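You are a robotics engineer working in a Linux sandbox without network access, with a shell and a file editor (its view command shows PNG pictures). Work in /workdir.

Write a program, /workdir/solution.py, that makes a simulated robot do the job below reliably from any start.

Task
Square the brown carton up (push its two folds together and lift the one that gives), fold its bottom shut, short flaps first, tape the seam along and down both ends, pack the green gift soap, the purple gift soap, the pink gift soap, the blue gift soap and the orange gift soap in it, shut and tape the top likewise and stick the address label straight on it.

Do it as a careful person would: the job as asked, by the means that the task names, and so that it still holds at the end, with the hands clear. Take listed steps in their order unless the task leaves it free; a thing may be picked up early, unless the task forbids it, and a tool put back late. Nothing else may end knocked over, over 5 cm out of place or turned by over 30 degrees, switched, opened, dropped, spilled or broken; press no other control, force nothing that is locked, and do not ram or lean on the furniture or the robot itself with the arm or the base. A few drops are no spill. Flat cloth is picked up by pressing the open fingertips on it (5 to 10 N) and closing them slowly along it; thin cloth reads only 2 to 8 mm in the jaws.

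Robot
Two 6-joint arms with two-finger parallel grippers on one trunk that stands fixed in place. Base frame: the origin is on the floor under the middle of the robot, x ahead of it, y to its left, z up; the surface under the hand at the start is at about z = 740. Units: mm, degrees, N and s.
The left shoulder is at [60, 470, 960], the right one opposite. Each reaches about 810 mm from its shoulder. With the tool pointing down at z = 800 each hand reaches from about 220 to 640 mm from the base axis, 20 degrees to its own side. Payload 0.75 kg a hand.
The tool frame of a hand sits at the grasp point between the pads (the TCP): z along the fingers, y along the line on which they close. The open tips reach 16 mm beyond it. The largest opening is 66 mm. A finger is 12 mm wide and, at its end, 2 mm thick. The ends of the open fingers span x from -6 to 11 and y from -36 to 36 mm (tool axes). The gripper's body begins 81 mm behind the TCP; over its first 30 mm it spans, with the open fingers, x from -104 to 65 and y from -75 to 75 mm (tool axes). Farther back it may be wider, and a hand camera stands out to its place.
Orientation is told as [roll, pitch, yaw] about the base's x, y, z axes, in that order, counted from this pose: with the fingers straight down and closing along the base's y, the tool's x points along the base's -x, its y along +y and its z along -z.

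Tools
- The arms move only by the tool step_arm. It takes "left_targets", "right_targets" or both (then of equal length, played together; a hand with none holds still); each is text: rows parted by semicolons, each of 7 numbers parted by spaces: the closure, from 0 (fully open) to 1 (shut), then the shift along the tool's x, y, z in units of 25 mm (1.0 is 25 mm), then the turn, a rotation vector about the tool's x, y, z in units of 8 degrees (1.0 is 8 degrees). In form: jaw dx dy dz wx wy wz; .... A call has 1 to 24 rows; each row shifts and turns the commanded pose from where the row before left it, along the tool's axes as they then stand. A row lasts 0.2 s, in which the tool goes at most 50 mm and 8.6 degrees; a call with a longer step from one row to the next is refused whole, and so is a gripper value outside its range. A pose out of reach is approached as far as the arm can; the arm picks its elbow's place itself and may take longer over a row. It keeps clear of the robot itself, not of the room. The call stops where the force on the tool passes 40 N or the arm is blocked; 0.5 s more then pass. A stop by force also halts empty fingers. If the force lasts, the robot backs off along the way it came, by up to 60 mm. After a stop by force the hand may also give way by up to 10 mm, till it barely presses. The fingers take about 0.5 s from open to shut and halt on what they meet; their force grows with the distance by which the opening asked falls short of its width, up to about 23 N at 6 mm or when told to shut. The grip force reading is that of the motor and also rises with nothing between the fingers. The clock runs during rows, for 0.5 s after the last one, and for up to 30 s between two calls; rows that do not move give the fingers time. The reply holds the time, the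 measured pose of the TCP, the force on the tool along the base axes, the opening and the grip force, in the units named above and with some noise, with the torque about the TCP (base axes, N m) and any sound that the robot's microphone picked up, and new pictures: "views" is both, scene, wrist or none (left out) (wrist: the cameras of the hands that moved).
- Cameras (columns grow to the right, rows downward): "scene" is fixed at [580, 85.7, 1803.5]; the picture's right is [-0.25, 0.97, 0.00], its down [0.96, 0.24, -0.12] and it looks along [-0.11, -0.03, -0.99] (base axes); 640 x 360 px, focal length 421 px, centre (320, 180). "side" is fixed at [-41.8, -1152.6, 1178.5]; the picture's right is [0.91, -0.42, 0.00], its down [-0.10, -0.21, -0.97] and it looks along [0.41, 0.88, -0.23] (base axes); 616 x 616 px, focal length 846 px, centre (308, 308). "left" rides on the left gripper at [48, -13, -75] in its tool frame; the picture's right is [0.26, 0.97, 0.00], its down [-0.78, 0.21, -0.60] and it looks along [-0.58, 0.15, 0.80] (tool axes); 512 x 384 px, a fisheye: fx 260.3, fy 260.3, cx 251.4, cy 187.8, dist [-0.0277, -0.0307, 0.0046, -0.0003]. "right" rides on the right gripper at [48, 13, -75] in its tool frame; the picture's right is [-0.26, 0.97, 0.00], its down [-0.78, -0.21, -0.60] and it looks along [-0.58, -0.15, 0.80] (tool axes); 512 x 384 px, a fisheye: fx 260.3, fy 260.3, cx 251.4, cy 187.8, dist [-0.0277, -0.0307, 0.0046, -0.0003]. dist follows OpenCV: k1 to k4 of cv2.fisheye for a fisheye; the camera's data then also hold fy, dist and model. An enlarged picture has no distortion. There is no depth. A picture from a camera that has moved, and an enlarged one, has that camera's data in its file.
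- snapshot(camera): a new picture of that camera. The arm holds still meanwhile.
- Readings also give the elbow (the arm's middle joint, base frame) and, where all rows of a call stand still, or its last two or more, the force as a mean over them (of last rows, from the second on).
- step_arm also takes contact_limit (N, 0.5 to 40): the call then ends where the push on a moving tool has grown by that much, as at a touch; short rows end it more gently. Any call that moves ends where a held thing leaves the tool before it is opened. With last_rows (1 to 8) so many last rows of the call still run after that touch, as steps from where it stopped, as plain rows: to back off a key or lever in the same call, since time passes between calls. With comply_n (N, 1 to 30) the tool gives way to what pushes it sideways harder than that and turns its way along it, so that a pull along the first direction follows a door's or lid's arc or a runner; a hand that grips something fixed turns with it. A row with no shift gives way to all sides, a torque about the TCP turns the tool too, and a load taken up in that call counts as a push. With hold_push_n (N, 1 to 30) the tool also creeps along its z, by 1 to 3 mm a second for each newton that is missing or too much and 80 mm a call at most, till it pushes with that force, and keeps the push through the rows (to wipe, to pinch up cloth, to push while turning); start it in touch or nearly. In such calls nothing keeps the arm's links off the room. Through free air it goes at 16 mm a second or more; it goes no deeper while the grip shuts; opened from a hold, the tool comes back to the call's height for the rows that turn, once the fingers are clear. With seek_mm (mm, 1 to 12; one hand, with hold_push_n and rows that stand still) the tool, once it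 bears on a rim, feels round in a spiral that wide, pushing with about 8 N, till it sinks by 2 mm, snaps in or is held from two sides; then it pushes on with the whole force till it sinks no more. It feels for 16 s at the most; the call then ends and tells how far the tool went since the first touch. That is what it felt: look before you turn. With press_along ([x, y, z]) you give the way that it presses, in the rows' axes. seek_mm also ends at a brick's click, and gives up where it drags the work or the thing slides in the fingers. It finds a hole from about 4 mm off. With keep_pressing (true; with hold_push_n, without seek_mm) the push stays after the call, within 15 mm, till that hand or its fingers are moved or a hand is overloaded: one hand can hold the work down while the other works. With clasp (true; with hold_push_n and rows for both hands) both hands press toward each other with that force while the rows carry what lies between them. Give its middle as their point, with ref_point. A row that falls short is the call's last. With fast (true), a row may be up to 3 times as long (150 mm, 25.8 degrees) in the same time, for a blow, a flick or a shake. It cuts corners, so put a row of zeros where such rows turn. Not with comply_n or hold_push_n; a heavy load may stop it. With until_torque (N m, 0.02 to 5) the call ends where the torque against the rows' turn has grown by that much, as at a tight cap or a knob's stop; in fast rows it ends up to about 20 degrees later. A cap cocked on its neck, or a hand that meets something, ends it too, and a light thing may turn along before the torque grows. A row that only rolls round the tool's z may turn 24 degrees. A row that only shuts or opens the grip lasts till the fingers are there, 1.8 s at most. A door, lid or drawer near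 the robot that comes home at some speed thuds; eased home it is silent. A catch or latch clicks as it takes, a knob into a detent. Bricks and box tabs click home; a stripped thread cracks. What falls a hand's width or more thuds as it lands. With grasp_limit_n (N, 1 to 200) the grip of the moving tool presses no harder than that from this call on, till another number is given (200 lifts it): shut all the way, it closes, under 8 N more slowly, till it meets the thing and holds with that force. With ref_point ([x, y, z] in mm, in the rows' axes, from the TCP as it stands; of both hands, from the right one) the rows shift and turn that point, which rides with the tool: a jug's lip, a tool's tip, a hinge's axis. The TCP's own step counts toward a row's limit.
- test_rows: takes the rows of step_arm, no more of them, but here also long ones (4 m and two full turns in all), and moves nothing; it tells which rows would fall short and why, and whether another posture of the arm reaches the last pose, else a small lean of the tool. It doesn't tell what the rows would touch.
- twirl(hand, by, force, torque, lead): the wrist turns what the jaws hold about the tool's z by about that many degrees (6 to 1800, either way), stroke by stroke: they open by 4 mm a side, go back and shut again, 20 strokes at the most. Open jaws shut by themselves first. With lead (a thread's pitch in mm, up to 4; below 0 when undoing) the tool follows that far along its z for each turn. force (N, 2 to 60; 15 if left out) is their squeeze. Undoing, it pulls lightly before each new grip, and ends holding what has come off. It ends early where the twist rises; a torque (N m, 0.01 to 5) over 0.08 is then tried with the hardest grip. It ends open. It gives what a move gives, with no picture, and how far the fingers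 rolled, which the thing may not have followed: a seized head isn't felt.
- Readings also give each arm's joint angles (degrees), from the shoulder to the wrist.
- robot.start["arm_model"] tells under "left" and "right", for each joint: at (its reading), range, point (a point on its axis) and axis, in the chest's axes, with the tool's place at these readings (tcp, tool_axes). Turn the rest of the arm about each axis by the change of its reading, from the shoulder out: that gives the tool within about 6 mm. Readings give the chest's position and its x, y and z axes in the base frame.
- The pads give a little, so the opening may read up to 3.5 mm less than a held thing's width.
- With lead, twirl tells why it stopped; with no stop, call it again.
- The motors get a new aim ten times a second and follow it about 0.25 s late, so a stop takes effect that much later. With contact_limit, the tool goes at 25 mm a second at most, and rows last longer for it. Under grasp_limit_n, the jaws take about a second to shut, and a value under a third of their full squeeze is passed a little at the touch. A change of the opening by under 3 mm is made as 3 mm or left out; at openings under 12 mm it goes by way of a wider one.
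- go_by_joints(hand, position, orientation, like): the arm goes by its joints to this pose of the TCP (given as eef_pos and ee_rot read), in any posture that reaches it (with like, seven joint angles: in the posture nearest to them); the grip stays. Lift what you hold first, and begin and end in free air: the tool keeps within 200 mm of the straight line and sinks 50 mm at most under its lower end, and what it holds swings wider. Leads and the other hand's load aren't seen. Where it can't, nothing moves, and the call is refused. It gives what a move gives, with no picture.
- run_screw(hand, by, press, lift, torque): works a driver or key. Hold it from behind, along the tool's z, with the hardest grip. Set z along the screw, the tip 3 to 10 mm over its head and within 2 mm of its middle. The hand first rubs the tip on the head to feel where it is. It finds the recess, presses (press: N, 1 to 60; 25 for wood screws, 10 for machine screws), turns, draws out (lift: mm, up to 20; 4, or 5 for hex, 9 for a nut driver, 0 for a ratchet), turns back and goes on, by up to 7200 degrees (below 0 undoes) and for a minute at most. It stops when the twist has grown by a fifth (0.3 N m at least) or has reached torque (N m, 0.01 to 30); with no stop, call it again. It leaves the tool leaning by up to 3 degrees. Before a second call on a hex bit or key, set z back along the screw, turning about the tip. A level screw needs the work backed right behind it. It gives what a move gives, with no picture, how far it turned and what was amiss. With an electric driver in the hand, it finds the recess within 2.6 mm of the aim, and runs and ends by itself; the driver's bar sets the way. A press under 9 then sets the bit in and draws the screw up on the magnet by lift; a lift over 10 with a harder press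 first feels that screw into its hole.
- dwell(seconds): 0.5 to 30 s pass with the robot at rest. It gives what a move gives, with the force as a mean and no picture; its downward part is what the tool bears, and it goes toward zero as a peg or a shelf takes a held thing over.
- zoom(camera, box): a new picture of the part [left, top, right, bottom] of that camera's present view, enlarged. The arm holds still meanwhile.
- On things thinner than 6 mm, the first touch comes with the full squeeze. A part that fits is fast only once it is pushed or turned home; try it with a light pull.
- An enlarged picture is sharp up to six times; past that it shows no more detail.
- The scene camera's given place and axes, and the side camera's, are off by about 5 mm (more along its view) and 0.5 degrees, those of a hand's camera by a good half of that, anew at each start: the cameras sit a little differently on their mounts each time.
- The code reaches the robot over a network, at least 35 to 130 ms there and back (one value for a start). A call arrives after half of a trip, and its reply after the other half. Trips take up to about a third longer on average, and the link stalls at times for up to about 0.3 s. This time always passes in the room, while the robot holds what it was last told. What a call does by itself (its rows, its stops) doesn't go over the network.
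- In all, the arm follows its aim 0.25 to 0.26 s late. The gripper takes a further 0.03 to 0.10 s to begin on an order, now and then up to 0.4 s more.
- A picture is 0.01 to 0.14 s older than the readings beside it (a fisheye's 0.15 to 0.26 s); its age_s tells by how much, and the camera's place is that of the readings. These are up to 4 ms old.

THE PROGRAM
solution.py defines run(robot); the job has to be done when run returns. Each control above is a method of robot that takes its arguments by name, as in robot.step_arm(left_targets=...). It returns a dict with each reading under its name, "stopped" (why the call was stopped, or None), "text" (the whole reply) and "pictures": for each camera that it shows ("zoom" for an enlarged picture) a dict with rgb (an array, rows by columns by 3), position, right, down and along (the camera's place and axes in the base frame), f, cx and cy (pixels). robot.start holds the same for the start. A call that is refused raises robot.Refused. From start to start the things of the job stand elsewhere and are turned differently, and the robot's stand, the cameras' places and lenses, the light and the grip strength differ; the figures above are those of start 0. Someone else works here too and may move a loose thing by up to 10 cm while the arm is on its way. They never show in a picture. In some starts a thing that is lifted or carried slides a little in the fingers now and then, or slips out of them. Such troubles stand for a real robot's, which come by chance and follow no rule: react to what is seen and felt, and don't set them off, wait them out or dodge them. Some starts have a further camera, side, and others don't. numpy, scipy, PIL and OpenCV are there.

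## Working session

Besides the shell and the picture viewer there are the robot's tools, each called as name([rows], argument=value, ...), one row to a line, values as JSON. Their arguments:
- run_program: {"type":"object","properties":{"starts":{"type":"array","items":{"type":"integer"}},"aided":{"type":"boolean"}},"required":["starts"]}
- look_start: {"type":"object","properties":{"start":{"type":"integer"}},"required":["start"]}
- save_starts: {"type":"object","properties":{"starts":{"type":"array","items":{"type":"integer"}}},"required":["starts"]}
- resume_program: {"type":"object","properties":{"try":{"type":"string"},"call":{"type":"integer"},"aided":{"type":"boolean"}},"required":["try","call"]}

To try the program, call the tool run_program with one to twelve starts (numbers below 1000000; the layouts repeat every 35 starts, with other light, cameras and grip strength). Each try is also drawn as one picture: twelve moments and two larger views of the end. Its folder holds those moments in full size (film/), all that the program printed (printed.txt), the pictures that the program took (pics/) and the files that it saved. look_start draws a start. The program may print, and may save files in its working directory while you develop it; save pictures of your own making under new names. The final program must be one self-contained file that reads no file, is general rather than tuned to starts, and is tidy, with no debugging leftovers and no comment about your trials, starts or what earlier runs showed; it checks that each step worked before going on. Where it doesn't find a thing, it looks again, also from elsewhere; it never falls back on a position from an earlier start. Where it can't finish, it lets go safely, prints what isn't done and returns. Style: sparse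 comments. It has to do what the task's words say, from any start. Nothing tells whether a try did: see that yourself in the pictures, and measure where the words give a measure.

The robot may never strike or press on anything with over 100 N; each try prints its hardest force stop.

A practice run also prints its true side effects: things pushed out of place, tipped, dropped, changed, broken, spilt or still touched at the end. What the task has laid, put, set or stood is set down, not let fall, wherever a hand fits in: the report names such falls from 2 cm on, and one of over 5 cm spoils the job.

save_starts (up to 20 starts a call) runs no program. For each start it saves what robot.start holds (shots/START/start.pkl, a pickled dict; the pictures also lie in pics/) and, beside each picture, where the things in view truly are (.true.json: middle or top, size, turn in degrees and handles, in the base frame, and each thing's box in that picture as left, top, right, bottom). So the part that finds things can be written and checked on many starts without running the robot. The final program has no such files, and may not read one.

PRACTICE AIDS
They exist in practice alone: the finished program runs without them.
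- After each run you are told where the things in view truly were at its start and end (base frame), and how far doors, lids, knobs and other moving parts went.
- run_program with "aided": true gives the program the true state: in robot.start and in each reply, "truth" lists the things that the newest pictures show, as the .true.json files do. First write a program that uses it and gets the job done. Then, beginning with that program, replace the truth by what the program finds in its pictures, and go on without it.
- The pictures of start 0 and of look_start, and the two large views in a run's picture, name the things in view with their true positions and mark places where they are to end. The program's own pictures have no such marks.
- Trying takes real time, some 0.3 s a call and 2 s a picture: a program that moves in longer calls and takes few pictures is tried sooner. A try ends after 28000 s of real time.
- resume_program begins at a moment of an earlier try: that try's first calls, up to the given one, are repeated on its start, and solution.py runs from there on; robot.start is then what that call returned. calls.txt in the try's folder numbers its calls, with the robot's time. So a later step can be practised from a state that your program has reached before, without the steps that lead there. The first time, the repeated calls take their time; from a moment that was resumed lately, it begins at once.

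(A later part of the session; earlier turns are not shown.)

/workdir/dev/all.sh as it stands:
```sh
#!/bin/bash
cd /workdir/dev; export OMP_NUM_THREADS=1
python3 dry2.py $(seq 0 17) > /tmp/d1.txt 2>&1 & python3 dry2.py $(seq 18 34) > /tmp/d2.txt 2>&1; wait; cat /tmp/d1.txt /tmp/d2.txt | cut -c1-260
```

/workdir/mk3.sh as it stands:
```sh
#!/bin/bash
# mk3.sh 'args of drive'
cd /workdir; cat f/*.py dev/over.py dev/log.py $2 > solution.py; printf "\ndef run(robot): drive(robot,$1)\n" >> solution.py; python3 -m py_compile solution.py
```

```bash
cd /workdir && dev/all.sh > /tmp/all.txt; wc /tmp/all.txt; grep -iE "fail|Trace|Error" /tmp/all.txt | head -20; head -c 1500 /tmp/all.txt
```

```text
  35  460 4223 /tmp/all.txt
0 t1048  | | near lift_fold24 fold_short_24 run_tape29 splay10 hold_short_23 fold_top25 lay_label6 
1 t1064 take_label.r:deck-6 lay_label.r:deck-18 | | near lift_fold24 fold_short_25 run_tape29 splay10 hold_short_23 fold_top25 lay_label10 
2 t1028 lay_label.r:deck-6 | | near lift_fold24 fold_short_24 run_tape29 splay10 hold_short_23 fold_top25 lay_label7 
3 t1032 pin.l:deck-10 lift_fold.l:deck-5 lay_label.r:deck-2 | | near lift_fold24 fold_short_21 run_tape29 splay10 hold_short_23 fold_top25 lay_label9 
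4 t1018  | | near lift_fold24 fold_short_21 run_tape29 splay10 hold_short_23 fold_top25 lay_label9 
5 t1026  | | near lift_fold24 fold_short_23 run_tape29 splay10 hold_short_23 fold_top25 lay_label6 
6 t1054  | | near lift_fold24 run_tape29 splay10 hold_short_23 fold_top25 lay_label6 
7 t1006  | | near lift_fold25 fold_short_21 run_tape29 splay11 hold_short_23 fold_top25 lay_label9 
8 t1018  | | near lift_fold24 fold_short_21 run_tape29 splay10 hold_short_23 fold_top25 lay_label9 
9 t1052  | | near lift_fold24 fold_short_26 run_tape29 splay10 hold_short_23 fold_top25 lay_label6 
10 t1052 lay_label.r:deck-7 | | near lift_fold24 fold_short_27 run_tape29 splay10 hold_short_23 fold_top25 lay_label7 
11 t1021  | | near lift_fold24 fold_short_21 run_tape29 splay10 hold_short_23 fold_top25 lay_label6 
12 t1049 lay_label.r:deck-7 | | near lift_fold24 fold_short_27 run_tape29 splay10 hold_short_23 fold_top25 lay_label7 
13 t1053 lay_label.r:deck-7 | | near lift_fold24 fold_short_27 run
```

```bash
cd /workdir && mkdir -p bak/126 && cp f/*.py bak/126/ && ./mk3.sh "" && tail -n 22 /tmp/all.txt | cut -c1-110; cat dev/tr.sh; cat dev/cl; cat dev/tl.sh
```

```text
13 t1053 lay_label.r:deck-7 | | near lift_fold24 fold_short_27 run_tape29 splay10 hold_short_23 fold_top25 lay
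14 t1024  | | near lift_fold24 fold_short_21 run_tape29 splay10 hold_short_23 fold_top25 lay_label6 
15 t1049 pin.l:deck-2 lay_label.r:deck-23 | | near lift_fold24 fold_short_25 run_tape29 splay10 hold_short_23 
16 t1012 pin.l:deck-2 take_label.r:deck-1 lay_label.r:deck-15 | | near lift_fold24 fold_short_21 run_tape29 sp
17 t1010  | | near lift_fold25 fold_short_21 run_tape29 splay10 hold_short_23 fold_top25 lay_label9 
18 t1025 take_label.r:deck-4 lay_label.r:deck-7 | | near lift_fold24 fold_short_23 run_tape29 splay10 hold_sho
19 t1010  | | near lift_fold24 fold_short_19 run_tape30 splay12 hold_short_23 fold_top25 lay_label6 
20 t1027 lay_label.r:deck-7 | | near lift_fold24 fold_short_26 run_tape29 splay10 hold_short_23 fold_top25 lay
21 t1042 lay_label.r:deck-2 | | near lift_fold24 fold_short_21 run_tape29 splay10 hold_short_23 fold_top25 lay
22 t1026  | | near lift_fold24 fold_short_21 run_tape29 splay10 hold_short_23 fold_top25 lay_label6 
23 t1015 lay_label.r:deck-0 | | near lift_fold24 fold_short_21 run_tape29 splay10 hold_short_23 fold_top25 lay
24 t1026 take_label.r:deck-17 lay_label.r:deck-7 | | near lift_fold24 fold_short_21 run_tape29 splay10 hold_sh
25 t1018 pin.l:deck-2 lay_label.r:deck-16 | | near lift_fold24 fold_short_21 run_tape29 splay10 hold_short_23 
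26 t1014  | | near lift_fold25 fold_short_20 run_tape29 splay11 hold_short_23 fold_top25 lay_label9 
27 t1051 pin.l:deck-14 lift_fold.l:deck-7 lay_label.r:deck-23 | | near lift_fold24 fold_short_25 run_tape29 sp
28 t1056 .r:m3 put_gun.r:m2 clasp.r:m3 take_label.r:m3 | | near lift_fold24 run_tape29 splay10 hold_short_23 f
29 t1047 pin.l:deck-41 lift_fold.l:deck-32 take_label.r:deck-13 lay_label.r:deck-23 | | near lift_fold24 fold_
30 t1023 pin.l:deck-2 lay_label.r:deck-20 | | near lift_fold24 fold_short_21 run_tape29 splay10 hold_short_23 
31 t1019 pack.l:card-25 | | near lift_fold24 fold_short_21 run_tape29 splay10 hold_short_23 fold_top25 lay_lab
32 t1037 pin.l:deck-9 lift_fold.l:deck-9 take_label.r:deck-12 lay_label.r:deck-18 | | near lift_fold24 fold_sh
33 t1011  | | near lift_fold23 fold_short_17 splay18 hold_short_23 fold_top25 lay_label6 
34 t1059 pin.l:deck-2 lay_label.r:deck-7 | | near lift_fold24 fold_short_26 run_tape29 splay10 hold_short_23 f
#!/bin/bash
# tr.sh run : troubles and endings
for d in /workdir/runs/$1_start*; do echo "--- ${d##*_}"; grep -E "TROUBLE|FAILED|DONE|STOP|taped|ends|label|Error" $d/log.txt | grep -v "== " | cut -c1-${2:-190} | sed 's/np.float64//g; s/array//g' | awk '{k=$2 $3 $4 $5 $6; if(c[k]++<2)print}'; done
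#!/bin/bash
sed 's/np.float64//g; s/array//g; s/\. / /g; s/\.\]/]/g; s/\[ */[/g; s/  */ /g; s/NOTE heard://' | cut -c1-${1:-170}
#!/bin/bash
# tl.sh run start from-step [lines] : compact log
grep -A${4:-400} "== $3 " /workdir/runs/$1_start$2/log.txt | sed 's/np.float64//g; s/array//g; s/\. / /g; s/\.\]/]/g; s/\[ */[/g; s/  */ /g; s/gun goal/G/; s/NOTE heard://; s/ lean / /; s/ swing / /; s/ read / /; s/out of reach, approached as far as the arm can//' | cut -c1-150
```

run_program(starts=[69,99,67,97,63,35,36,37,38,45,47,48], aided=true)

```text
start 69: the program ran to its end; ended at 538 s after 383 calls; force stops 0; side effects: soap board was pushed out of place; picture: runs/126_start69/film.png
truly, at the start (base frame, mm): brown carton middle [422.0, 12.0, 743.0], turned -82.0 degrees; green gift soap middle [340.0, 246.0, 764.0], turned 12.0 degrees; brown carton inside top [383.0, 7.0, 820.0], turned -82.0 degrees; purple gift soap middle [449.0, 264.0, 764.0], turned 5.0 degrees; pink gift soap middle [327.0, 330.0, 764.0], turned 7.0 degrees; blue gift soap middle [435.0, 348.0, 764.0], turned 14.0 degrees; orange gift soap middle [367.0, 423.0, 764.0], turned 11.0 degrees; address label middle [365.0, -435.0, 824.0], turned -91.0 degrees; brown carton left bottom flap middle [338.0, 36.0, 749.0], turned to 0.0 degrees (shut 90.0, open 0.0); brown carton front bottom flap middle [339.0, 0.0, 743.0], turned to -0.0 degrees (shut 90.0, open 0.0); brown carton left wall middle [417.0, 47.0, 749.0], turned to 2.0 degrees (shut 90.0, open 0.0); brown carton back bottom flap middle [361.0, -148.0, 754.0], turned to 0.0 degrees (shut 90.0, open 0.0); soap board middle [381.0, 339.0, 744.0], turned 9.0 degrees; brown carton back wall middle [444.0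, -136.0, 754.0], turned to 178.0 degrees (shut 90.0, open 0.0); brown carton left top flap middle [496.0, 58.0, 749.0], turned to 0.1 degrees (shut 90.0, open 0.0); brown carton front top flap middle [505.0, 24.0, 743.0], turned to 0.1 degrees (shut 90.0, open 0.0)
truly, at the end (base frame, mm): brown carton middle [447.0, 187.0, 742.0], turned -86.0 degrees; green gift soap middle [348.0, 346.0, 764.0], turned 10.0 degrees; brown carton inside top [408.0, 184.0, 818.0], turned -86.0 degrees; purple gift soap middle [456.0, 358.0, 764.0], turned 2.0 degrees; pink gift soap middle [338.0, 430.0, 764.0], turned 5.0 degrees; blue gift soap middle [447.0, 442.0, 764.0], turned 11.0 degrees; orange gift soap middle [383.0, 520.0, 764.0], turned 8.0 degrees; address label middle [365.0, -435.0, 824.0], turned -91.0 degrees; label feeder middle [391.0, -435.0, 786.0], turned -91.0 degrees
truly, parts that move: brown carton left bottom flap turns from 90 (shut) to 0 (open) degrees: 0 at the start, -1.8 to 0.7 on the way, -0.4 at the end; brown carton front bottom flap turns from 90 (shut) to 0 (open) degrees: -0 at the start, -0.6 to 0.6 on the way, 0.6 at the end; brown carton left wall turns from 90 (shut) to 0 (open) degrees: 2 at the start, 2 to 45.3 on the way, 10.5 at the end; brown carton back bottom flap turns from 90 (shut) to 0 (open) degrees: 0 at the start, -1.1 to 0 on the way, -1 at the end; brown carton back wall turns from 90 (shut) to 0 (open) degrees: 178 at the start, 134.7 to 178 on the way, 169.5 at the end; brown carton left top flap turns from 90 (shut) to 0 (open) degrees: 0.1 at the start, 0 to 0.7 on the way, 0.3 at the end; brown carton front top flap turns from 90 (shut) to 0 (open) degrees: 0.1 at the start, -0.1 to 0.8 on the way, 0.4 at the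 end; brown carton back top flap turns from 90 (shut) to 0 (open) degrees: 0 at the start, -1.3 to 0 on the way, -0.8 at the end

start 99: the program ran to its end; ended at 1120 s after 751 calls; force stops 0; side effects: none; picture: runs/126_start99/film.png
truly, at the start (base frame, mm): brown carton middle [423.0, -14.0, 742.0], turned -90.0 degrees; green gift soap middle [287.0, 333.0, 764.0], turned -88.0 degrees; brown carton inside top [384.0, -14.0, 818.0], turned -90.0 degrees; purple gift soap middle [285.0, 223.0, 764.0], turned -95.0 degrees; pink gift soap middle [372.0, 331.0, 764.0], turned -93.0 degrees; blue gift soap middle [370.0, 221.0, 764.0], turned -86.0 degrees; orange gift soap middle [456.0, 275.0, 764.0], turned -89.0 degrees; address label middle [318.0, -480.0, 824.0], turned -91.0 degrees; brown carton front bottom flap middle [339.0, -14.0, 742.0], turned to 0.0 degrees (shut 90.0, open 0.0); brown carton left bottom flap middle [343.0, 21.0, 748.0], turned to 0.0 degrees (shut 90.0, open 0.0); brown carton left wall middle [423.0, 21.0, 748.0], turned to 2.0 degrees (shut 90.0, open 0.0); brown carton back bottom flap middle [340.0, -164.0, 751.0], turned to 0.0 degrees (shut 90.0, open 0.0); brown carton back wall middle [424.0, -164.0, 751.0], turned to 178.0 degrees (shut 90.0, open 0.0); brown carton right bottom flap middle [344.0, -199.0, 744.0], turned to -0.0 degrees (shut 90.0, open 0.0); brown carton left top flap middle [503.0, 21.0, 748.0], turned to 0.0 degrees (shut 90.0, open 0.0); brown carton front top flap middle [507.0, -14.0, 742.0], turned to 0.0 degrees (shut 90.0, open 0.0)
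truly, at the end (base frame, mm): brown carton middle [315.0, -144.0, 861.0], turned -45.0 degrees; green gift soap middle [287.0, 333.0, 764.0], turned -88.0 degrees; brown carton inside top [369.0, -90.0, 901.0], turned -45.0 degrees; purple gift soap middle [285.0, 223.0, 764.0], turned -95.0 degrees; pink gift soap middle [372.0, 331.0, 764.0], turned -93.0 degrees; blue gift soap middle [370.0, 221.0, 764.0], turned -86.0 degrees; orange gift soap middle [456.0, 275.0, 764.0], turned -89.0 degrees; address label middle [319.0, -480.0, 824.0], turned -92.0 degrees; brown carton right bottom flap middle [421.0, -142.0, 902.0], turned to 91.6 degrees (shut 90.0, open 0.0); brown carton front bottom flap middle [342.0, -117.0, 907.0], turned to 90.4 degrees (shut 90.0, open 0.0); red tape gun middle [402.0, -342.0, 778.0], turned -2.0 degrees; label feeder middle [345.0, -481.0, 786.0], turned -92.0 degrees; brown carton right wall middle [448.0, -168.0, 861.0], turned to 90.2 degrees (shut 90.0, open 0.0); tape board middle [401.0, -416.0, 744.0], turned -92.0 degrees; brown carton back bottom flap middle [396.0, -62.0, 907.0], turned to 90.4 degrees (shut 90.0, open 0.0); brown carton front top flap middle [315.0, -144.0, 778.0], turned to 0.4 degrees (shut 90.0, open 0.0)
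truly, parts that move: brown carton front bottom flap turns from 90 (shut) to 0 (open) degrees: 0 at the start, -1.1 to 90.5 on the way, 90.4 at the end; brown carton left bottom flap turns from 90 (shut) to 0 (open) degrees: 0 at the start, 0 to 149.3 on the way, 91.6 at the end; brown carton left wall turns from 90 (shut) to 0 (open) degrees: 2 at the start, 2 to 135 on the way, 90.2 at the end; brown carton back bottom flap turns from 90 (shut) to 0 (open) degrees: 0 at the start, -1.9 to 90.5 on the way, 90.4 at the end; brown carton back wall turns from 90 (shut) to 0 (open) degrees: 178 at the start, 45 to 178 on the way, 89.8 at the end; brown carton right bottom flap turns from 90 (shut) to 0 (open) degrees: -0 at the start, -0.8 to 147.4 on the way, 91.6 at the end; brown carton left top flap turns from 90 (shut) to 0 (open) degrees: 0 at the start, 0 to 0 on the way, 0 at the end; brown carton front top flap turns from 90 (shut) to 0 (open) degrees: 0 at the start, -3.6 to 7.6 on the way, 0.4 at the end

start 67: the program ran to its end; ended at 2083 s after 1189 calls; force stops 0; side effects: none; picture: runs/126_start67/film.png
truly, at the start (base frame, mm): brown carton middle [394.0, 62.0, 742.0], turned -86.0 degrees; green gift soap middle [302.0, 261.0, 764.0], turned -6.0 degrees; brown carton inside top [354.0, 59.0, 818.0], turned -86.0 degrees; purple gift soap middle [410.0, 245.0, 764.0], turned -13.0 degrees; pink gift soap middle [314.0, 345.0, 764.0], turned -11.0 degrees; blue gift soap middle [423.0, 329.0, 764.0], turned -4.0 degrees; orange gift soap middle [382.0, 421.0, 764.0], turned -7.0 degrees; address label middle [319.0, -400.0, 824.0], turned -91.0 degrees; brown carton front bottom flap middle [310.0, 56.0, 742.0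], turned to 0.0 degrees (shut 90.0, open 0.0); brown carton left bottom flap middle [311.0, 91.0, 748.0], turned to 0.0 degrees (shut 90.0, open 0.0); brown carton back bottom flap middle [322.0, -94.0, 751.0], turned to 0.0 degrees (shut 90.0, open 0.0); brown carton left wall middle [391.0, 97.0, 748.0], turned to 2.0 degrees (shut 90.0, open 0.0); brown carton back wall middle [405.0, -87.0, 751.0], turned to 178.0 degrees (shut 90.0, open 0.0); brown carton left top flap middle [471.0, 103.0, 748.0], turned to 0.0 degrees (shut 90.0, open 0.0); brown carton front top flap middle [477.0, 69.0, 742.0], turned to 0.0 degrees (shut 90.0, open 0.0); brown carton back top flap middle [489.0, -81.0, 751.0], turned to -0.0 degrees (shut 90.0, open 0.0)
truly, at the end (base frame, mm): brown carton middle [336.0, -111.0, 787.0], turned 141.0 degrees; green gift soap middle [422.0, -113.0, 762.0], turned -129.0 degrees; brown carton inside top [385.0, -51.0, 748.0], turned 141.0 degrees; purple gift soap middle [320.0, -32.0, 762.0], turned -125.0 degrees; pink gift soap middle [371.0, -73.0, 758.0], turned -128.0 degrees; blue gift soap middle [416.0, -99.0, 792.0], turned 55.0 degrees; orange gift soap middle [331.0, -35.0, 792.0], turned -130.0 degrees; address label middle [367.0, -75.0, 835.0], turned -127.0 degrees
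truly, parts that move: brown carton front bottom flap turns from 90 (shut) to 0 (open) degrees: 0 at the start, -7.3 to 90.5 on the way, 90 at the end; brown carton left bottom flap turns from 90 (shut) to 0 (open) degrees: 0 at the start, 0 to 156.2 on the way, 89.7 at the end; brown carton back bottom flap turns from 90 (shut) to 0 (open) degrees: 0 at the start, -1.8 to 90.5 on the way, 90 at the end; brown carton left wall turns from 90 (shut) to 0 (open) degrees: 2 at the start, 2 to 135 on the way, 89.7 at the end; brown carton back wall turns from 90 (shut) to 0 (open) degrees: 178 at the start, 45 to 178 on the way, 90.3 at the end; brown carton left top flap turns from 90 (shut) to 0 (open) degrees: 0 at the start, 0 to 105.8 on the way, 89.9 at the end; brown carton front top flap turns from 90 (shut) to 0 (open) degrees: 0 at the start, -53.2 to 90.3 on the way, 90.2 at the end; brown carton back top flap turns from 90 (shut) to 0 (open) degrees: -0 at the start, -58.9 to 90.3 on the way, 90.2 at the end

start 97: the program ran to its end; ended at 1567 s after 970 calls; force stops 0; side effects: none; picture: runs/126_start97/film.png
truly, at the start (base frame, mm): brown carton middle [356.0, -56.0, 742.0], turned -88.0 degrees; green gift soap middle [308.0, 305.0, 764.0], turned -93.0 degrees; brown carton inside top [317.0, -57.0, 818.0], turned -88.0 degrees; purple gift soap middle [296.0, 196.0, 764.0], turned -100.0 degrees; pink gift soap middle [393.0, 296.0, 764.0], turned -98.0 degrees; blue gift soap middle [380.0, 186.0, 764.0], turned -91.0 degrees; orange gift soap middle [471.0, 231.0, 764.0], turned -94.0 degrees; address label middle [335.0, -521.0, 824.0], turned -90.0 degrees; brown carton left wall middle [355.0, -21.0, 748.0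], turned to 2.0 degrees (shut 90.0, open 0.0); soap board middle [386.0, 241.0, 744.0], turned -96.0 degrees; brown carton left bottom flap middle [275.0, -23.0, 748.0], turned to 0.0 degrees (shut 90.0, open 0.0); brown carton front bottom flap middle [273.0, -58.0, 742.0], turned to 0.0 degrees (shut 90.0, open 0.0); brown carton left top flap middle [435.0, -18.0, 748.0], turned to 0.0 degrees (shut 90.0, open 0.0); brown carton front top flap middle [440.0, -53.0, 742.0], turned to 0.0 degrees (shut 90.0, open 0.0); brown carton back wall middle [361.0, -205.0, 751.0], turned to 178.0 degrees (shut 90.0, open 0.0); brown carton back bottom flap middle [278.0, -208.0, 751.0], turned to 0.0 degrees (shut 90.0, open 0.0)
truly, at the end (base frame, mm): brown carton middle [330.0, -146.0, 787.0], turned 134.0 degrees; green gift soap middle [413.0, -158.0, 762.0], turned -138.0 degrees; brown carton inside top [385.0, -93.0, 748.0], turned 134.0 degrees; purple gift soap middle [321.0, -63.0, 762.0], turned -135.0 degrees; pink gift soap middle [369.0, -110.0, 758.0], turned -136.0 degrees; blue gift soap middle [409.0, -146.0, 792.0], turned -139.0 degrees; orange gift soap middle [331.0, -69.0, 792.0], turned -137.0 degrees; address label middle [357.0, -109.0, 835.0], turned -137.0 degrees; label feeder middle [361.0, -521.0, 786.0], turned -90.0 degrees
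truly, parts that move: brown carton left wall turns from 90 (shut) to 0 (open) degrees: 2 at the start, 2 to 135 on the way, 89 at the end; brown carton left bottom flap turns from 90 (shut) to 0 (open) degrees: 0 at the start, 0 to 152.1 on the way, 89.7 at the end; brown carton front bottom flap turns from 90 (shut) to 0 (open) degrees: 0 at the start, -6.6 to 90.4 on the way, 90 at the end; brown carton left top flap turns from 90 (shut) to 0 (open) degrees: 0 at the start, 0 to 105.8 on the way, 89.9 at the end; brown carton front top flap turns from 90 (shut) to 0 (open) degrees: 0 at the start, -55.2 to 90.3 on the way, 90.3 at the end; brown carton back wall turns from 90 (shut) to 0 (open) degrees: 178 at the start, 45 to 178 on the way, 91 at the end; brown carton back bottom flap turns from 90 (shut) to 0 (open) degrees: 0 at the start, -1.6 to 90.4 on the way, 90 at the end; brown carton back top flap turns from 90 (shut) to 0 (open) degrees: 0 at the start, -59.9 to 90.3 on the way, 90.2 at the end

start 63: the program ran to its end; ended at 2085 s after 1311 calls; force stops 0; side effects: none; picture: runs/126_start63/film.png
truly, at the start (base frame, mm): brown carton middle [466.0, -42.0, 742.0], turned -102.0 degrees; green gift soap middle [588.0, 173.0, 764.0], turned 80.0 degrees; brown carton inside top [427.0, -34.0, 818.0], turned -102.0 degrees; purple gift soap middle [613.0, 280.0, 764.0], turned 73.0 degrees; pink gift soap middle [505.0, 193.0, 764.0], turned 75.0 degrees; blue gift soap middle [531.0, 300.0, 764.0], turned 82.0 degrees; orange gift soap middle [435.0, 266.0, 764.0], turned 79.0 degrees; address label middle [438.0, -535.0, 824.0], turned -87.0 degrees; brown carton front bottom flap middle [384.0, -24.0, 742.0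], turned to 0.0 degrees (shut 90.0, open 0.0); brown carton left bottom flap middle [396.0, 9.0, 748.0], turned to 0.0 degrees (shut 90.0, open 0.0); brown carton back bottom flap middle [352.0, -171.0, 751.0], turned to 0.0 degrees (shut 90.0, open 0.0); brown carton left wall middle [474.0, -8.0, 748.0], turned to 2.0 degrees (shut 90.0, open 0.0); brown carton back wall middle [434.0, -189.0, 751.0], turned to 178.0 degrees (shut 90.0, open 0.0); brown carton right bottom flap middle [348.0, -206.0, 744.0], turned to -0.0 degrees (shut 90.0, open 0.0); brown carton left top flap middle [552.0, -25.0, 748.0], turned to 0.0 degrees (shut 90.0, open 0.0); brown carton front top flap middle [548.0, -60.0, 742.0], turned to 0.0 degrees (shut 90.0, open 0.0)
truly, at the end (base frame, mm): brown carton middle [403.0, -72.0, 787.0], turned 112.0 degrees; green gift soap middle [478.0, -107.0, 762.0], turned 18.0 degrees; brown carton inside top [474.0, -43.0, 748.0], turned 112.0 degrees; purple gift soap middle [430.0, 10.0, 762.0], turned 22.0 degrees; pink gift soap middle [456.0, -47.0, 758.0], turned 22.0 degrees; blue gift soap middle [474.0, -98.0, 792.0], turned 19.0 degrees; orange gift soap middle [435.0, 1.0, 792.0], turned 27.0 degrees; address label middle [439.0, -535.0, 824.0], turned -87.0 degrees; label feeder middle [465.0, -533.0, 786.0], turned -87.0 degrees; red tape gun middle [513.0, -394.0, 778.0], turned 2.0 degrees; tape board middle [515.0, -464.0, 744.0], turned -87.0 degrees; brown carton left top flap middle [500.0, -109.0, 832.0], turned to 85.6 degrees (shut 90.0, open 0.0); brown carton front top flap middle [390.0, -77.0, 869.0], turned to -20.9 degrees (shut 90.0, open 0.0); brown carton left wall middle [516.0, -144.0, 787.0], turned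 to 88.1 degrees (shut 90.0, open 0.0); brown carton left bottom flap middle [500.0, -109.0, 745.0], turned to 89.7 degrees (shut 90.0, open 0.0); brown carton back top flap middle [516.0, -21.0, 857.0], turned to 51.2 degrees (shut 90.0, open 0.0)
truly, parts that move: brown carton front bottom flap turns from 90 (shut) to 0 (open) degrees: 0 at the start, -4.7 to 90.4 on the way, 90 at the end; brown carton left bottom flap turns from 90 (shut) to 0 (open) degrees: 0 at the start, 0 to 145.7 on the way, 89.7 at the end; brown carton back bottom flap turns from 90 (shut) to 0 (open) degrees: 0 at the start, -1.7 to 90.4 on the way, 90 at the end; brown carton left wall turns from 90 (shut) to 0 (open) degrees: 2 at the start, 2 to 135 on the way, 88.1 at the end; brown carton back wall turns from 90 (shut) to 0 (open) degrees: 178 at the start, 45 to 178 on the way, 91.9 at the end; brown carton right bottom flap turns from 90 (shut) to 0 (open) degrees: -0 at the start, -0 to 152.8 on the way, 89.7 at the end; brown carton left top flap turns from 90 (shut) to 0 (open) degrees: 0 at the start, 0 to 105.7 on the way, 85.6 at the end; brown carton front top flap turns from 90 (shut) to 0 (open) degrees: 0 at the start, -52.7 to 5.2 on the way, -20.9 at the end

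start 35: the program ran to its end; ended at 1200 s after 702 calls; force stops 0; side effects: parcel soap2 was dropped, not set down; picture: runs/126_start35/film.png
truly, at the start (base frame, mm): brown carton middle [495.0, 65.0, 742.0], turned -90.0 degrees; green gift soap middle [445.0, 365.0, 764.0], turned -87.0 degrees; brown carton inside top [455.0, 65.0, 818.0], turned -90.0 degrees; purple gift soap middle [445.0, 255.0, 764.0], turned -94.0 degrees; pink gift soap middle [530.0, 365.0, 764.0], turned -92.0 degrees; blue gift soap middle [530.0, 255.0, 764.0], turned -85.0 degrees; orange gift soap middle [615.0, 310.0, 764.0], turned -88.0 degrees; address label middle [435.0, -421.0, 824.0], turned -90.0 degrees; brown carton back bottom flap middle [411.0, -85.0, 751.0], turned to 0.0 degrees (shut 90.0, open 0.0); brown carton front bottom flap middle [411.0, 65.0, 742.0], turned to 0.0 degrees (shut 90.0, open 0.0); brown carton right bottom flap middle [415.0, -120.0, 744.0], turned to -0.0 degrees (shut 90.0, open 0.0); brown carton left bottom flap middle [415.0, 100.0, 748.0], turned to 0.0 degrees (shut 90.0, open 0.0); brown carton back wall middle [495.0, -85.0, 751.0], turned to 178.0 degrees (shut 90.0, open 0.0); brown carton left wall middle [495.0, 100.0, 748.0], turned to 2.0 degrees (shut 90.0, open 0.0); soap board middle [530.0, 310.0, 744.0], turned -90.0 degrees; brown carton back top flap middle [579.0, -85.0, 751.0], turned to 0.0 degrees (shut 90.0, open 0.0)
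truly, at the end (base frame, mm): brown carton middle [409.0, -51.0, 787.0], turned 178.0 degrees; green gift soap middle [464.0, 1.0, 762.0], turned -93.0 degrees; brown carton inside top [412.0, 26.0, 748.0], turned 178.0 degrees; purple gift soap middle [345.0, -2.0, 762.0], turned -71.0 degrees; pink gift soap middle [530.0, 365.0, 764.0], turned -92.0 degrees; blue gift soap middle [531.0, 259.0, 764.0], turned -86.0 degrees; orange gift soap middle [615.0, 310.0, 764.0], turned -88.0 degrees; address label middle [435.0, -421.0, 824.0], turned -90.0 degrees
truly, parts that move: brown carton back bottom flap turns from 90 (shut) to 0 (open) degrees: 0 at the start, -1.6 to 90.4 on the way, 89.9 at the end; brown carton front bottom flap turns from 90 (shut) to 0 (open) degrees: 0 at the start, -7 to 90.3 on the way, 90 at the end; brown carton right bottom flap turns from 90 (shut) to 0 (open) degrees: -0 at the start, -0 to 152.7 on the way, 89.7 at the end; brown carton left bottom flap turns from 90 (shut) to 0 (open) degrees: 0 at the start, 0 to 151.9 on the way, 89.9 at the end; brown carton back wall turns from 90 (shut) to 0 (open) degrees: 178 at the start, 45 to 178 on the way, 91.7 at the end; brown carton left wall turns from 90 (shut) to 0 (open) degrees: 2 at the start, 2 to 135 on the way, 88.3 at the end; brown carton back top flap turns from 90 (shut) to 0 (open) degrees: 0 at the start, -57.2 to 16.8 on the way, -0.3 at the end; brown carton front top flap turns from 90 (shut) to 0 (open) degrees: 0 at the start, -52.7 to 3.5 on the way, -27.4 at the end

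start 36: the program ran to its end; ended at 1586 s after 921 calls; force stops 0; side effects: none; picture: runs/126_start36/film.png
truly, at the start (base frame, mm): brown carton middle [351.0, 13.0, 742.0], turned -88.0 degrees; green gift soap middle [484.0, 169.0, 764.0], turned 5.0 degrees; brown carton inside top [311.0, 12.0, 818.0], turned -88.0 degrees; purple gift soap middle [594.0, 173.0, 764.0], turned -2.0 degrees; pink gift soap middle [481.0, 254.0, 764.0], turned 0.0 degrees; blue gift soap middle [591.0, 258.0, 764.0], turned 7.0 degrees; orange gift soap middle [533.0, 341.0, 764.0], turned 4.0 degrees; address label middle [325.0, -515.0, 824.0], turned -91.0 degrees; soap board middle [536.0, 256.0, 744.0], turned 2.0 degrees; brown carton left top flap middle [430.0, 50.0, 748.0], turned to 0.0 degrees (shut 90.0, open 0.0); brown carton back bottom flap middle [271.0, -139.0, 751.0], turned to 0.0 degrees (shut 90.0, open 0.0); brown carton left wall middle [350.0, 48.0, 748.0], turned to 2.0 degrees (shut 90.0, open 0.0); brown carton front bottom flap middle [267.0, 10.0, 742.0], turned to 0.0 degrees (shut 90.0, open 0.0); brown carton left bottom flap middle [270.0, 46.0, 748.0], turned to 0.0 degrees (shut 90.0, open 0.0); brown carton back wall middle [355.0, -137.0, 751.0], turned to 178.0 degrees (shut 90.0, open 0.0); brown carton right bottom flap middle [276.0, -174.0, 744.0], turned to -0.0 degrees (shut 90.0, open 0.0)
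truly, at the end (base frame, mm): brown carton middle [333.0, -161.0, 787.0], turned 132.0 degrees; green gift soap middle [413.0, -171.0, 762.0], turned 38.0 degrees; brown carton inside top [390.0, -110.0, 748.0], turned 132.0 degrees; purple gift soap middle [326.0, -78.0, 762.0], turned -136.0 degrees; pink gift soap middle [369.0, -125.0, 758.0], turned 41.0 degrees; blue gift soap middle [402.0, -162.0, 792.0], turned -142.0 degrees; orange gift soap middle [337.0, -81.0, 792.0], turned 41.0 degrees; address label middle [365.0, -131.0, 835.0], turned -137.0 degrees; label feeder middle [352.0, -515.0, 786.0], turned -91.0 degrees
truly, parts that move: brown carton left top flap turns from 90 (shut) to 0 (open) degrees: 0 at the start, 0 to 105.6 on the way, 89.9 at the end; brown carton back bottom flap turns from 90 (shut) to 0 (open) degrees: 0 at the start, -1.7 to 90.3 on the way, 90 at the end; brown carton left wall turns from 90 (shut) to 0 (open) degrees: 2 at the start, 2 to 135 on the way, 88.4 at the end; brown carton front bottom flap turns from 90 (shut) to 0 (open) degrees: 0 at the start, -5 to 90.3 on the way, 90 at the end; brown carton left bottom flap turns from 90 (shut) to 0 (open) degrees: 0 at the start, 0 to 148.7 on the way, 89.7 at the end; brown carton back wall turns from 90 (shut) to 0 (open) degrees: 178 at the start, 45 to 178 on the way, 91.6 at the end; brown carton right bottom flap turns from 90 (shut) to 0 (open) degrees: -0 at the start, -0 to 147.3 on the way, 89.7 at the end; brown carton right wall turns from 90 (shut) to 0 (open) degrees: 2 at the start, 2 to 135 on the way, 88.4 at the end

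start 37: the program ran to its end; ended at 1912 s after 1201 calls; force stops 0; side effects: none; picture: runs/126_start37/film.png
truly, at the start (base frame, mm): green gift soap middle [426.0, 421.0, 764.0], turned -81.0 degrees; brown carton inside top [409.0, 99.0, 818.0], turned -113.0 degrees; purple gift soap middle [437.0, 312.0, 764.0], turned -88.0 degrees; pink gift soap middle [510.0, 431.0, 764.0], turned -86.0 degrees; blue gift soap middle [522.0, 321.0, 764.0], turned -79.0 degrees; orange gift soap middle [601.0, 385.0, 764.0], turned -82.0 degrees; address label middle [410.0, -429.0, 824.0], turned -92.0 degrees; brown carton back wall middle [386.0, -54.0, 751.0], turned to 178.0 degrees (shut 90.0, open 0.0); brown carton back bottom flap middle [309.0, -21.0, 751.0], turned to 0.0 degrees (shut 90.0, open 0.0); brown carton right wall middle [372.0, -87.0, 744.0], turned to 2.0 degrees (shut 90.0, open 0.0); brown carton right bottom flap middle [299.0, -55.0, 744.0], turned to -0.0 degrees (shut 90.0, open 0.0); brown carton back top flap middle [463.0, -87.0, 751.0], turned to 0.0 degrees (shut 90.0, open 0.0); brown carton right top flap middle [446.0, -118.0, 744.0], turned to -0.0 degrees (shut 90.0, open 0.0); brown carton front bottom flap middle [368.0, 117.0, 742.0], turned to 0.0 degrees (shut 90.0, open 0.0); brown carton left wall middle [459.0, 116.0, 748.0], turned to 2.0 degrees (shut 90.0, open 0.0); brown carton left bottom flap middle [386.0, 147.0, 748.0], turned to 0.0 degrees (shut 90.0, open 0.0)
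truly, at the end (base frame, mm): brown carton middle [343.0, -138.0, 787.0], turned 133.0 degrees; green gift soap middle [423.0, -145.0, 762.0], turned -135.0 degrees; brown carton inside top [399.0, -85.0, 748.0], turned 133.0 degrees; purple gift soap middle [336.0, -53.0, 762.0], turned -133.0 degrees; pink gift soap middle [382.0, -97.0, 758.0], turned -136.0 degrees; blue gift soap middle [418.0, -137.0, 792.0], turned -137.0 degrees; orange gift soap middle [346.0, -57.0, 792.0], turned -135.0 degrees; address label middle [368.0, -103.0, 835.0], turned -141.0 degrees
truly, parts that move: brown carton back wall turns from 90 (shut) to 0 (open) degrees: 178 at the start, 45 to 178 on the way, 91.2 at the end; brown carton back bottom flap turns from 90 (shut) to 0 (open) degrees: 0 at the start, -1.7 to 90.3 on the way, 90 at the end; brown carton right wall turns from 90 (shut) to 0 (open) degrees: 2 at the start, 2 to 135 on the way, 88.8 at the end; brown carton right bottom flap turns from 90 (shut) to 0 (open) degrees: -0 at the start, -1.4 to 151.7 on the way, 89.7 at the end; brown carton back top flap turns from 90 (shut) to 0 (open) degrees: 0 at the start, -59.6 to 90.3 on the way, 90.2 at the end; brown carton right top flap turns from 90 (shut) to 0 (open) degrees: -0 at the start, -0 to 105.7 on the way, 89.9 at the end; brown carton front bottom flap turns from 90 (shut) to 0 (open) degrees: 0 at the start, -3.2 to 90.3 on the way, 90 at the end; brown carton left wall turns from 90 (shut) to 0 (open) degrees: 2 at the start, 2 to 135 on the way, 88.8 at the end

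start 38: the program ran to its end; ended at 2341 s after 1419 calls; force stops 0; side effects: none; picture: runs/126_start38/film.png
truly, at the start (base frame, mm): brown carton middle [445.0, 65.0, 742.0], turned -90.0 degrees; green gift soap middle [340.0, 258.0, 764.0], turned -5.0 degrees; brown carton inside top [405.0, 65.0, 818.0], turned -90.0 degrees; purple gift soap middle [449.0, 242.0, 764.0], turned -13.0 degrees; pink gift soap middle [353.0, 342.0, 764.0], turned -11.0 degrees; blue gift soap middle [461.0, 326.0, 764.0], turned -3.0 degrees; orange gift soap middle [420.0, 418.0, 764.0], turned -6.0 degrees; address label middle [362.0, -396.0, 824.0], turned -90.0 degrees; brown carton back bottom flap middle [361.0, -85.0, 751.0], turned to 0.0 degrees (shut 90.0, open 0.0); brown carton right bottom flap middle [365.0, -120.0, 744.0], turned to -0.0 degrees (shut 90.0, open 0.0); brown carton back wall middle [445.0, -85.0, 751.0], turned to 178.0 degrees (shut 90.0, open 0.0); brown carton front bottom flap middle [361.0, 65.0, 742.0], turned to 0.0 degrees (shut 90.0, open 0.0); brown carton left bottom flap middle [365.0, 100.0, 748.0], turned to 0.0 degrees (shut 90.0, open 0.0); brown carton left wall middle [445.0, 100.0, 748.0], turned to 2.0 degrees (shut 90.0, open 0.0); brown carton back top flap middle [529.0, -85.0, 751.0], turned to 0.0 degrees (shut 90.0, open 0.0); brown carton front top flap middle [529.0, 65.0, 742.0], turned to 0.0 degrees (shut 90.0, open 0.0)
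truly, at the end (base frame, mm): brown carton middle [354.0, -109.0, 787.0], turned 137.0 degrees; green gift soap middle [438.0, -116.0, 762.0], turned -137.0 degrees; brown carton inside top [407.0, -53.0, 748.0], turned 137.0 degrees; purple gift soap middle [340.0, -23.0, 762.0], turned -131.0 degrees; pink gift soap middle [392.0, -70.0, 758.0], turned -133.0 degrees; blue gift soap middle [430.0, -106.0, 792.0], turned -133.0 degrees; orange gift soap middle [351.0, -33.0, 792.0], turned -134.0 degrees; address label middle [381.0, -73.0, 835.0], turned -137.0 degrees
truly, parts that move: brown carton back bottom flap turns from 90 (shut) to 0 (open) degrees: 0 at the start, -1.6 to 90.5 on the way, 90 at the end; brown carton right bottom flap turns from 90 (shut) to 0 (open) degrees: -0 at the start, -0 to 150.4 on the way, 89.7 at the end; brown carton back wall turns from 90 (shut) to 0 (open) degrees: 178 at the start, 45 to 178 on the way, 89.8 at the end; brown carton front bottom flap turns from 90 (shut) to 0 (open) degrees: 0 at the start, -7.4 to 90.4 on the way, 90 at the end; brown carton left bottom flap turns from 90 (shut) to 0 (open) degrees: 0 at the start, -0.3 to 153.8 on the way, 89.7 at the end; brown carton left wall turns from 90 (shut) to 0 (open) degrees: 2 at the start, 2 to 135 on the way, 90.2 at the end; brown carton back top flap turns from 90 (shut) to 0 (open) degrees: 0 at the start, -59.4 to 90.3 on the way, 90.2 at the end; brown carton front top flap turns from 90 (shut) to 0 (open) degrees: 0 at the start, -55.5 to 90.3 on the way, 90.3 at the end

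start 45: the program ran to its end; ended at 1813 s after 1109 calls; force stops 0; side effects: none; picture: runs/126_start45/film.png
truly, at the start (base frame, mm): brown carton middle [453.0, -69.0, 742.0], turned -92.0 degrees; green gift soap middle [342.0, 292.0, 764.0], turned -90.0 degrees; brown carton inside top [413.0, -68.0, 818.0], turned -92.0 degrees; purple gift soap middle [336.0, 183.0, 764.0], turned -97.0 degrees; pink gift soap middle [427.0, 288.0, 764.0], turned -95.0 degrees; blue gift soap middle [421.0, 178.0, 764.0], turned -88.0 degrees; orange gift soap middle [509.0, 229.0, 764.0], turned -91.0 degrees; address label middle [366.0, -528.0, 824.0], turned -90.0 degrees; brown carton front bottom flap middle [369.0, -66.0, 742.0], turned to 0.0 degrees (shut 90.0, open 0.0); brown carton left bottom flap middle [374.0, -31.0, 748.0], turned to 0.0 degrees (shut 90.0, open 0.0); brown carton back bottom flap middle [364.0, -216.0, 751.0], turned to 0.0 degrees (shut 90.0, open 0.0); brown carton left wall middle [454.0, -34.0, 748.0], turned to 2.0 degrees (shut 90.0, open 0.0); brown carton back wall middle [448.0, -219.0, 751.0], turned to 178.0 degrees (shut 90.0, open 0.0); brown carton right bottom flap middle [366.0, -251.0, 744.0], turned to -0.0 degrees (shut 90.0, open 0.0); brown carton left top flap middle [534.0, -37.0, 748.0], turned to 0.0 degrees (shut 90.0, open 0.0); brown carton front top flap middle [536.0, -72.0, 742.0], turned to 0.0 degrees (shut 90.0, open 0.0)
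truly, at the end (base frame, mm): brown carton middle [349.0, -144.0, 787.0], turned 133.0 degrees; green gift soap middle [434.0, -150.0, 762.0], turned -135.0 degrees; brown carton inside top [406.0, -93.0, 748.0], turned 133.0 degrees; purple gift soap middle [349.0, -53.0, 762.0], turned -137.0 degrees; pink gift soap middle [391.0, -104.0, 758.0], turned -137.0 degrees; blue gift soap middle [431.0, -142.0, 792.0], turned -144.0 degrees; orange gift soap middle [354.0, -65.0, 792.0], turned -139.0 degrees; address label middle [378.0, -106.0, 835.0], turned -139.0 degrees; label feeder middle [392.0, -528.0, 786.0], turned -90.0 degrees
truly, parts that move: brown carton front bottom flap turns from 90 (shut) to 0 (open) degrees: 0 at the start, -4 to 90.3 on the way, 90 at the end; brown carton left bottom flap turns from 90 (shut) to 0 (open) degrees: 0 at the start, 0 to 147.8 on the way, 89.7 at the end; brown carton back bottom flap turns from 90 (shut) to 0 (open) degrees: 0 at the start, -1.6 to 90.4 on the way, 90 at the end; brown carton left wall turns from 90 (shut) to 0 (open) degrees: 2 at the start, 2 to 135 on the way, 88.6 at the end; brown carton back wall turns from 90 (shut) to 0 (open) degrees: 178 at the start, 45 to 178 on the way, 91.4 at the end; brown carton right bottom flap turns from 90 (shut) to 0 (open) degrees: -0 at the start, -0 to 153.5 on the way, 89.7 at the end; brown carton left top flap turns from 90 (shut) to 0 (open) degrees: 0 at the start, 0 to 105.8 on the way, 89.9 at the end; brown carton front top flap turns from 90 (shut) to 0 (open) degrees: 0 at the start, -56.2 to 90.3 on the way, 90.2 at the end

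start 47: the program ran to its end; ended at 2186 s after 1314 calls; force stops 0; side effects: none; picture: runs/126_start47/film.png
truly, at the start (base frame, mm): green gift soap middle [372.0, 318.0, 764.0], turned -100.0 degrees; brown carton inside top [427.0, -18.0, 818.0], turned -97.0 degrees; purple gift soap middle [348.0, 211.0, 764.0], turned -107.0 degrees; pink gift soap middle [455.0, 300.0, 764.0], turned -105.0 degrees; blue gift soap middle [431.0, 192.0, 764.0], turned -98.0 degrees; orange gift soap middle [526.0, 227.0, 764.0], turned -101.0 degrees; address label middle [375.0, -502.0, 824.0], turned -88.0 degrees; soap board middle [443.0, 246.0, 744.0], turned -103.0 degrees; brown carton back bottom flap middle [365.0, -161.0, 751.0], turned to 0.0 degrees (shut 90.0, open 0.0); brown carton front bottom flap middle [383.0, -12.0, 742.0], turned to 0.0 degrees (shut 90.0, open 0.0); brown carton left bottom flap middle [391.0, 22.0, 748.0], turned to 0.0 degrees (shut 90.0, open 0.0); brown carton right bottom flap middle [364.0, -197.0, 744.0], turned to -0.0 degrees (shut 90.0, open 0.0); brown carton back wall middle [448.0, -171.0, 751.0], turned to 178.0 degrees (shut 90.0, open 0.0); brown carton left wall middle [470.0, 12.0, 748.0], turned to 2.0 degrees (shut 90.0, open 0.0); brown carton right wall middle [444.0, -206.0, 744.0], turned to 2.0 degrees (shut 90.0, open 0.0); brown carton back top flap middle [531.0, -182.0, 751.0], turned to 0.0 degrees (shut 90.0, open 0.0)
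truly, at the end (base frame, mm): brown carton middle [353.0, -146.0, 787.0], turned 135.0 degrees; green gift soap middle [439.0, -150.0, 762.0], turned -132.0 degrees; brown carton inside top [407.0, -92.0, 748.0], turned 135.0 degrees; purple gift soap middle [347.0, -60.0, 762.0], turned -133.0 degrees; pink gift soap middle [394.0, -106.0, 758.0], turned -133.0 degrees; blue gift soap middle [440.0, -141.0, 792.0], turned -138.0 degrees; orange gift soap middle [355.0, -72.0, 792.0], turned -130.0 degrees; address label middle [384.0, -114.0, 835.0], turned -132.0 degrees; label feeder middle [402.0, -501.0, 786.0], turned -88.0 degrees
truly, parts that move: brown carton back bottom flap turns from 90 (shut) to 0 (open) degrees: 0 at the start, -1.7 to 90.3 on the way, 90 at the end; brown carton front bottom flap turns from 90 (shut) to 0 (open) degrees: 0 at the start, -4 to 90.3 on the way, 90 at the end; brown carton left bottom flap turns from 90 (shut) to 0 (open) degrees: 0 at the start, 0 to 146.6 on the way, 89.7 at the end; brown carton right bottom flap turns from 90 (shut) to 0 (open) degrees: -0 at the start, -0.8 to 151 on the way, 89.7 at the end; brown carton back wall turns from 90 (shut) to 0 (open) degrees: 178 at the start, 45 to 178 on the way, 91.1 at the end; brown carton left wall turns from 90 (shut) to 0 (open) degrees: 2 at the start, 2 to 135 on the way, 88.9 at the end; brown carton right wall turns from 90 (shut) to 0 (open) degrees: 2 at the start, 2 to 135 on the way, 88.9 at the end; brown carton back top flap turns from 90 (shut) to 0 (open) degrees: 0 at the start, -58.2 to 90.3 on the way, 90.2 at the end

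start 48: the program ran to its end; ended at 1535 s after 951 calls; force stops 2, the hardest at 40 N; side effects: none; picture: runs/126_start48/film.png
truly, at the start (base frame, mm): brown carton middle [407.0, -10.0, 742.0], turned -96.0 degrees; green gift soap middle [378.0, 288.0, 764.0], turned -82.0 degrees; brown carton inside top [368.0, -6.0, 818.0], turned -96.0 degrees; purple gift soap middle [389.0, 179.0, 764.0], turned -89.0 degrees; pink gift soap middle [463.0, 296.0, 764.0], turned -87.0 degrees; blue gift soap middle [473.0, 187.0, 764.0], turned -80.0 degrees; orange gift soap middle [553.0, 250.0, 764.0], turned -83.0 degrees; address label middle [368.0, -500.0, 824.0], turned -89.0 degrees; soap board middle [468.0, 241.0, 744.0], turned -85.0 degrees; brown carton front bottom flap middle [324.0, -1.0, 742.0], turned to 0.0 degrees (shut 90.0, open 0.0); brown carton left bottom flap middle [332.0, 33.0, 748.0], turned to 0.0 degrees (shut 90.0, open 0.0); brown carton back bottom flap middle [308.0, -150.0, 751.0], turned to 0.0 degrees (shut 90.0, open 0.0); brown carton left wall middle [411.0, 24.0, 748.0], turned to 2.0 degrees (shut 90.0, open 0.0); brown carton back wall middle [391.0, -159.0, 751.0], turned to 178.0 degrees (shut 90.0, open 0.0); brown carton right bottom flap middle [308.0, -186.0, 744.0], turned to -0.0 degrees (shut 90.0, open 0.0); brown carton left top flap middle [491.0, 16.0, 748.0], turned to 0.0 degrees (shut 90.0, open 0.0)
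truly, at the end (base frame, mm): brown carton middle [312.0, -242.0, 787.0], turned 162.0 degrees; green gift soap middle [393.0, -217.0, 762.0], turned -112.0 degrees; brown carton inside top [335.0, -169.0, 748.0], turned 162.0 degrees; purple gift soap middle [264.0, -165.0, 762.0], turned -112.0 degrees; pink gift soap middle [331.0, -191.0, 758.0], turned -110.0 degrees; blue gift soap middle [384.0, -204.0, 792.0], turned -111.0 degrees; orange gift soap middle [276.0, -172.0, 792.0], turned -107.0 degrees; address label middle [369.0, -500.0, 824.0], turned -89.0 degrees; brown carton front top flap middle [311.0, -244.0, 871.0], turned to -3.5 degrees (shut 90.0, open 0.0); brown carton back top flap middle [361.0, -99.0, 871.0], turned to 3.4 degrees (shut 90.0, open 0.0); brown carton left top flap middle [410.0, -193.0, 845.0], turned to 65.3 degrees (shut 90.0, open 0.0); brown carton right top flap middle [263.0, -147.0, 846.0], turned to 63.3 degrees (shut 90.0, open 0.0); brown carton back wall middle [362.0, -97.0, 787.0], turned to 88.8 degrees (shut 90.0, open 0.0); brown carton left wall middle [443.0, -204.0, 787.0], turned to 91.2 degrees (shut 90.0, open 0.0); brown carton right wall middle [230.0, -135.0, 787.0], turned to 91.2 degrees (shut 90.0, open 0.0); brown carton front bottom flap middle [323.0, -206.0, 742.0], turned to 90.0 degrees (shut 90.0, open 0.0)
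truly, parts that move: brown carton front bottom flap turns from 90 (shut) to 0 (open) degrees: 0 at the start, -6.2 to 90.4 on the way, 90 at the end; brown carton left bottom flap turns from 90 (shut) to 0 (open) degrees: 0 at the start, 0 to 149.8 on the way, 89.7 at the end; brown carton back bottom flap turns from 90 (shut) to 0 (open) degrees: 0 at the start, -1.6 to 90.4 on the way, 90 at the end; brown carton left wall turns from 90 (shut) to 0 (open) degrees: 2 at the start, 2 to 135 on the way, 91.2 at the end; brown carton back wall turns from 90 (shut) to 0 (open) degrees: 178 at the start, 45 to 178 on the way, 88.8 at the end; brown carton right bottom flap turns from 90 (shut) to 0 (open) degrees: -0 at the start, -0.1 to 153.1 on the way, 89.7 at the end; brown carton left top flap turns from 90 (shut) to 0 (open) degrees: 0 at the start, 0 to 106.2 on the way, 65.3 at the end; brown carton back top flap turns from 90 (shut) to 0 (open) degrees: 0 at the start, -59.6 to 63.2 on the way, 3.4 at the end
```

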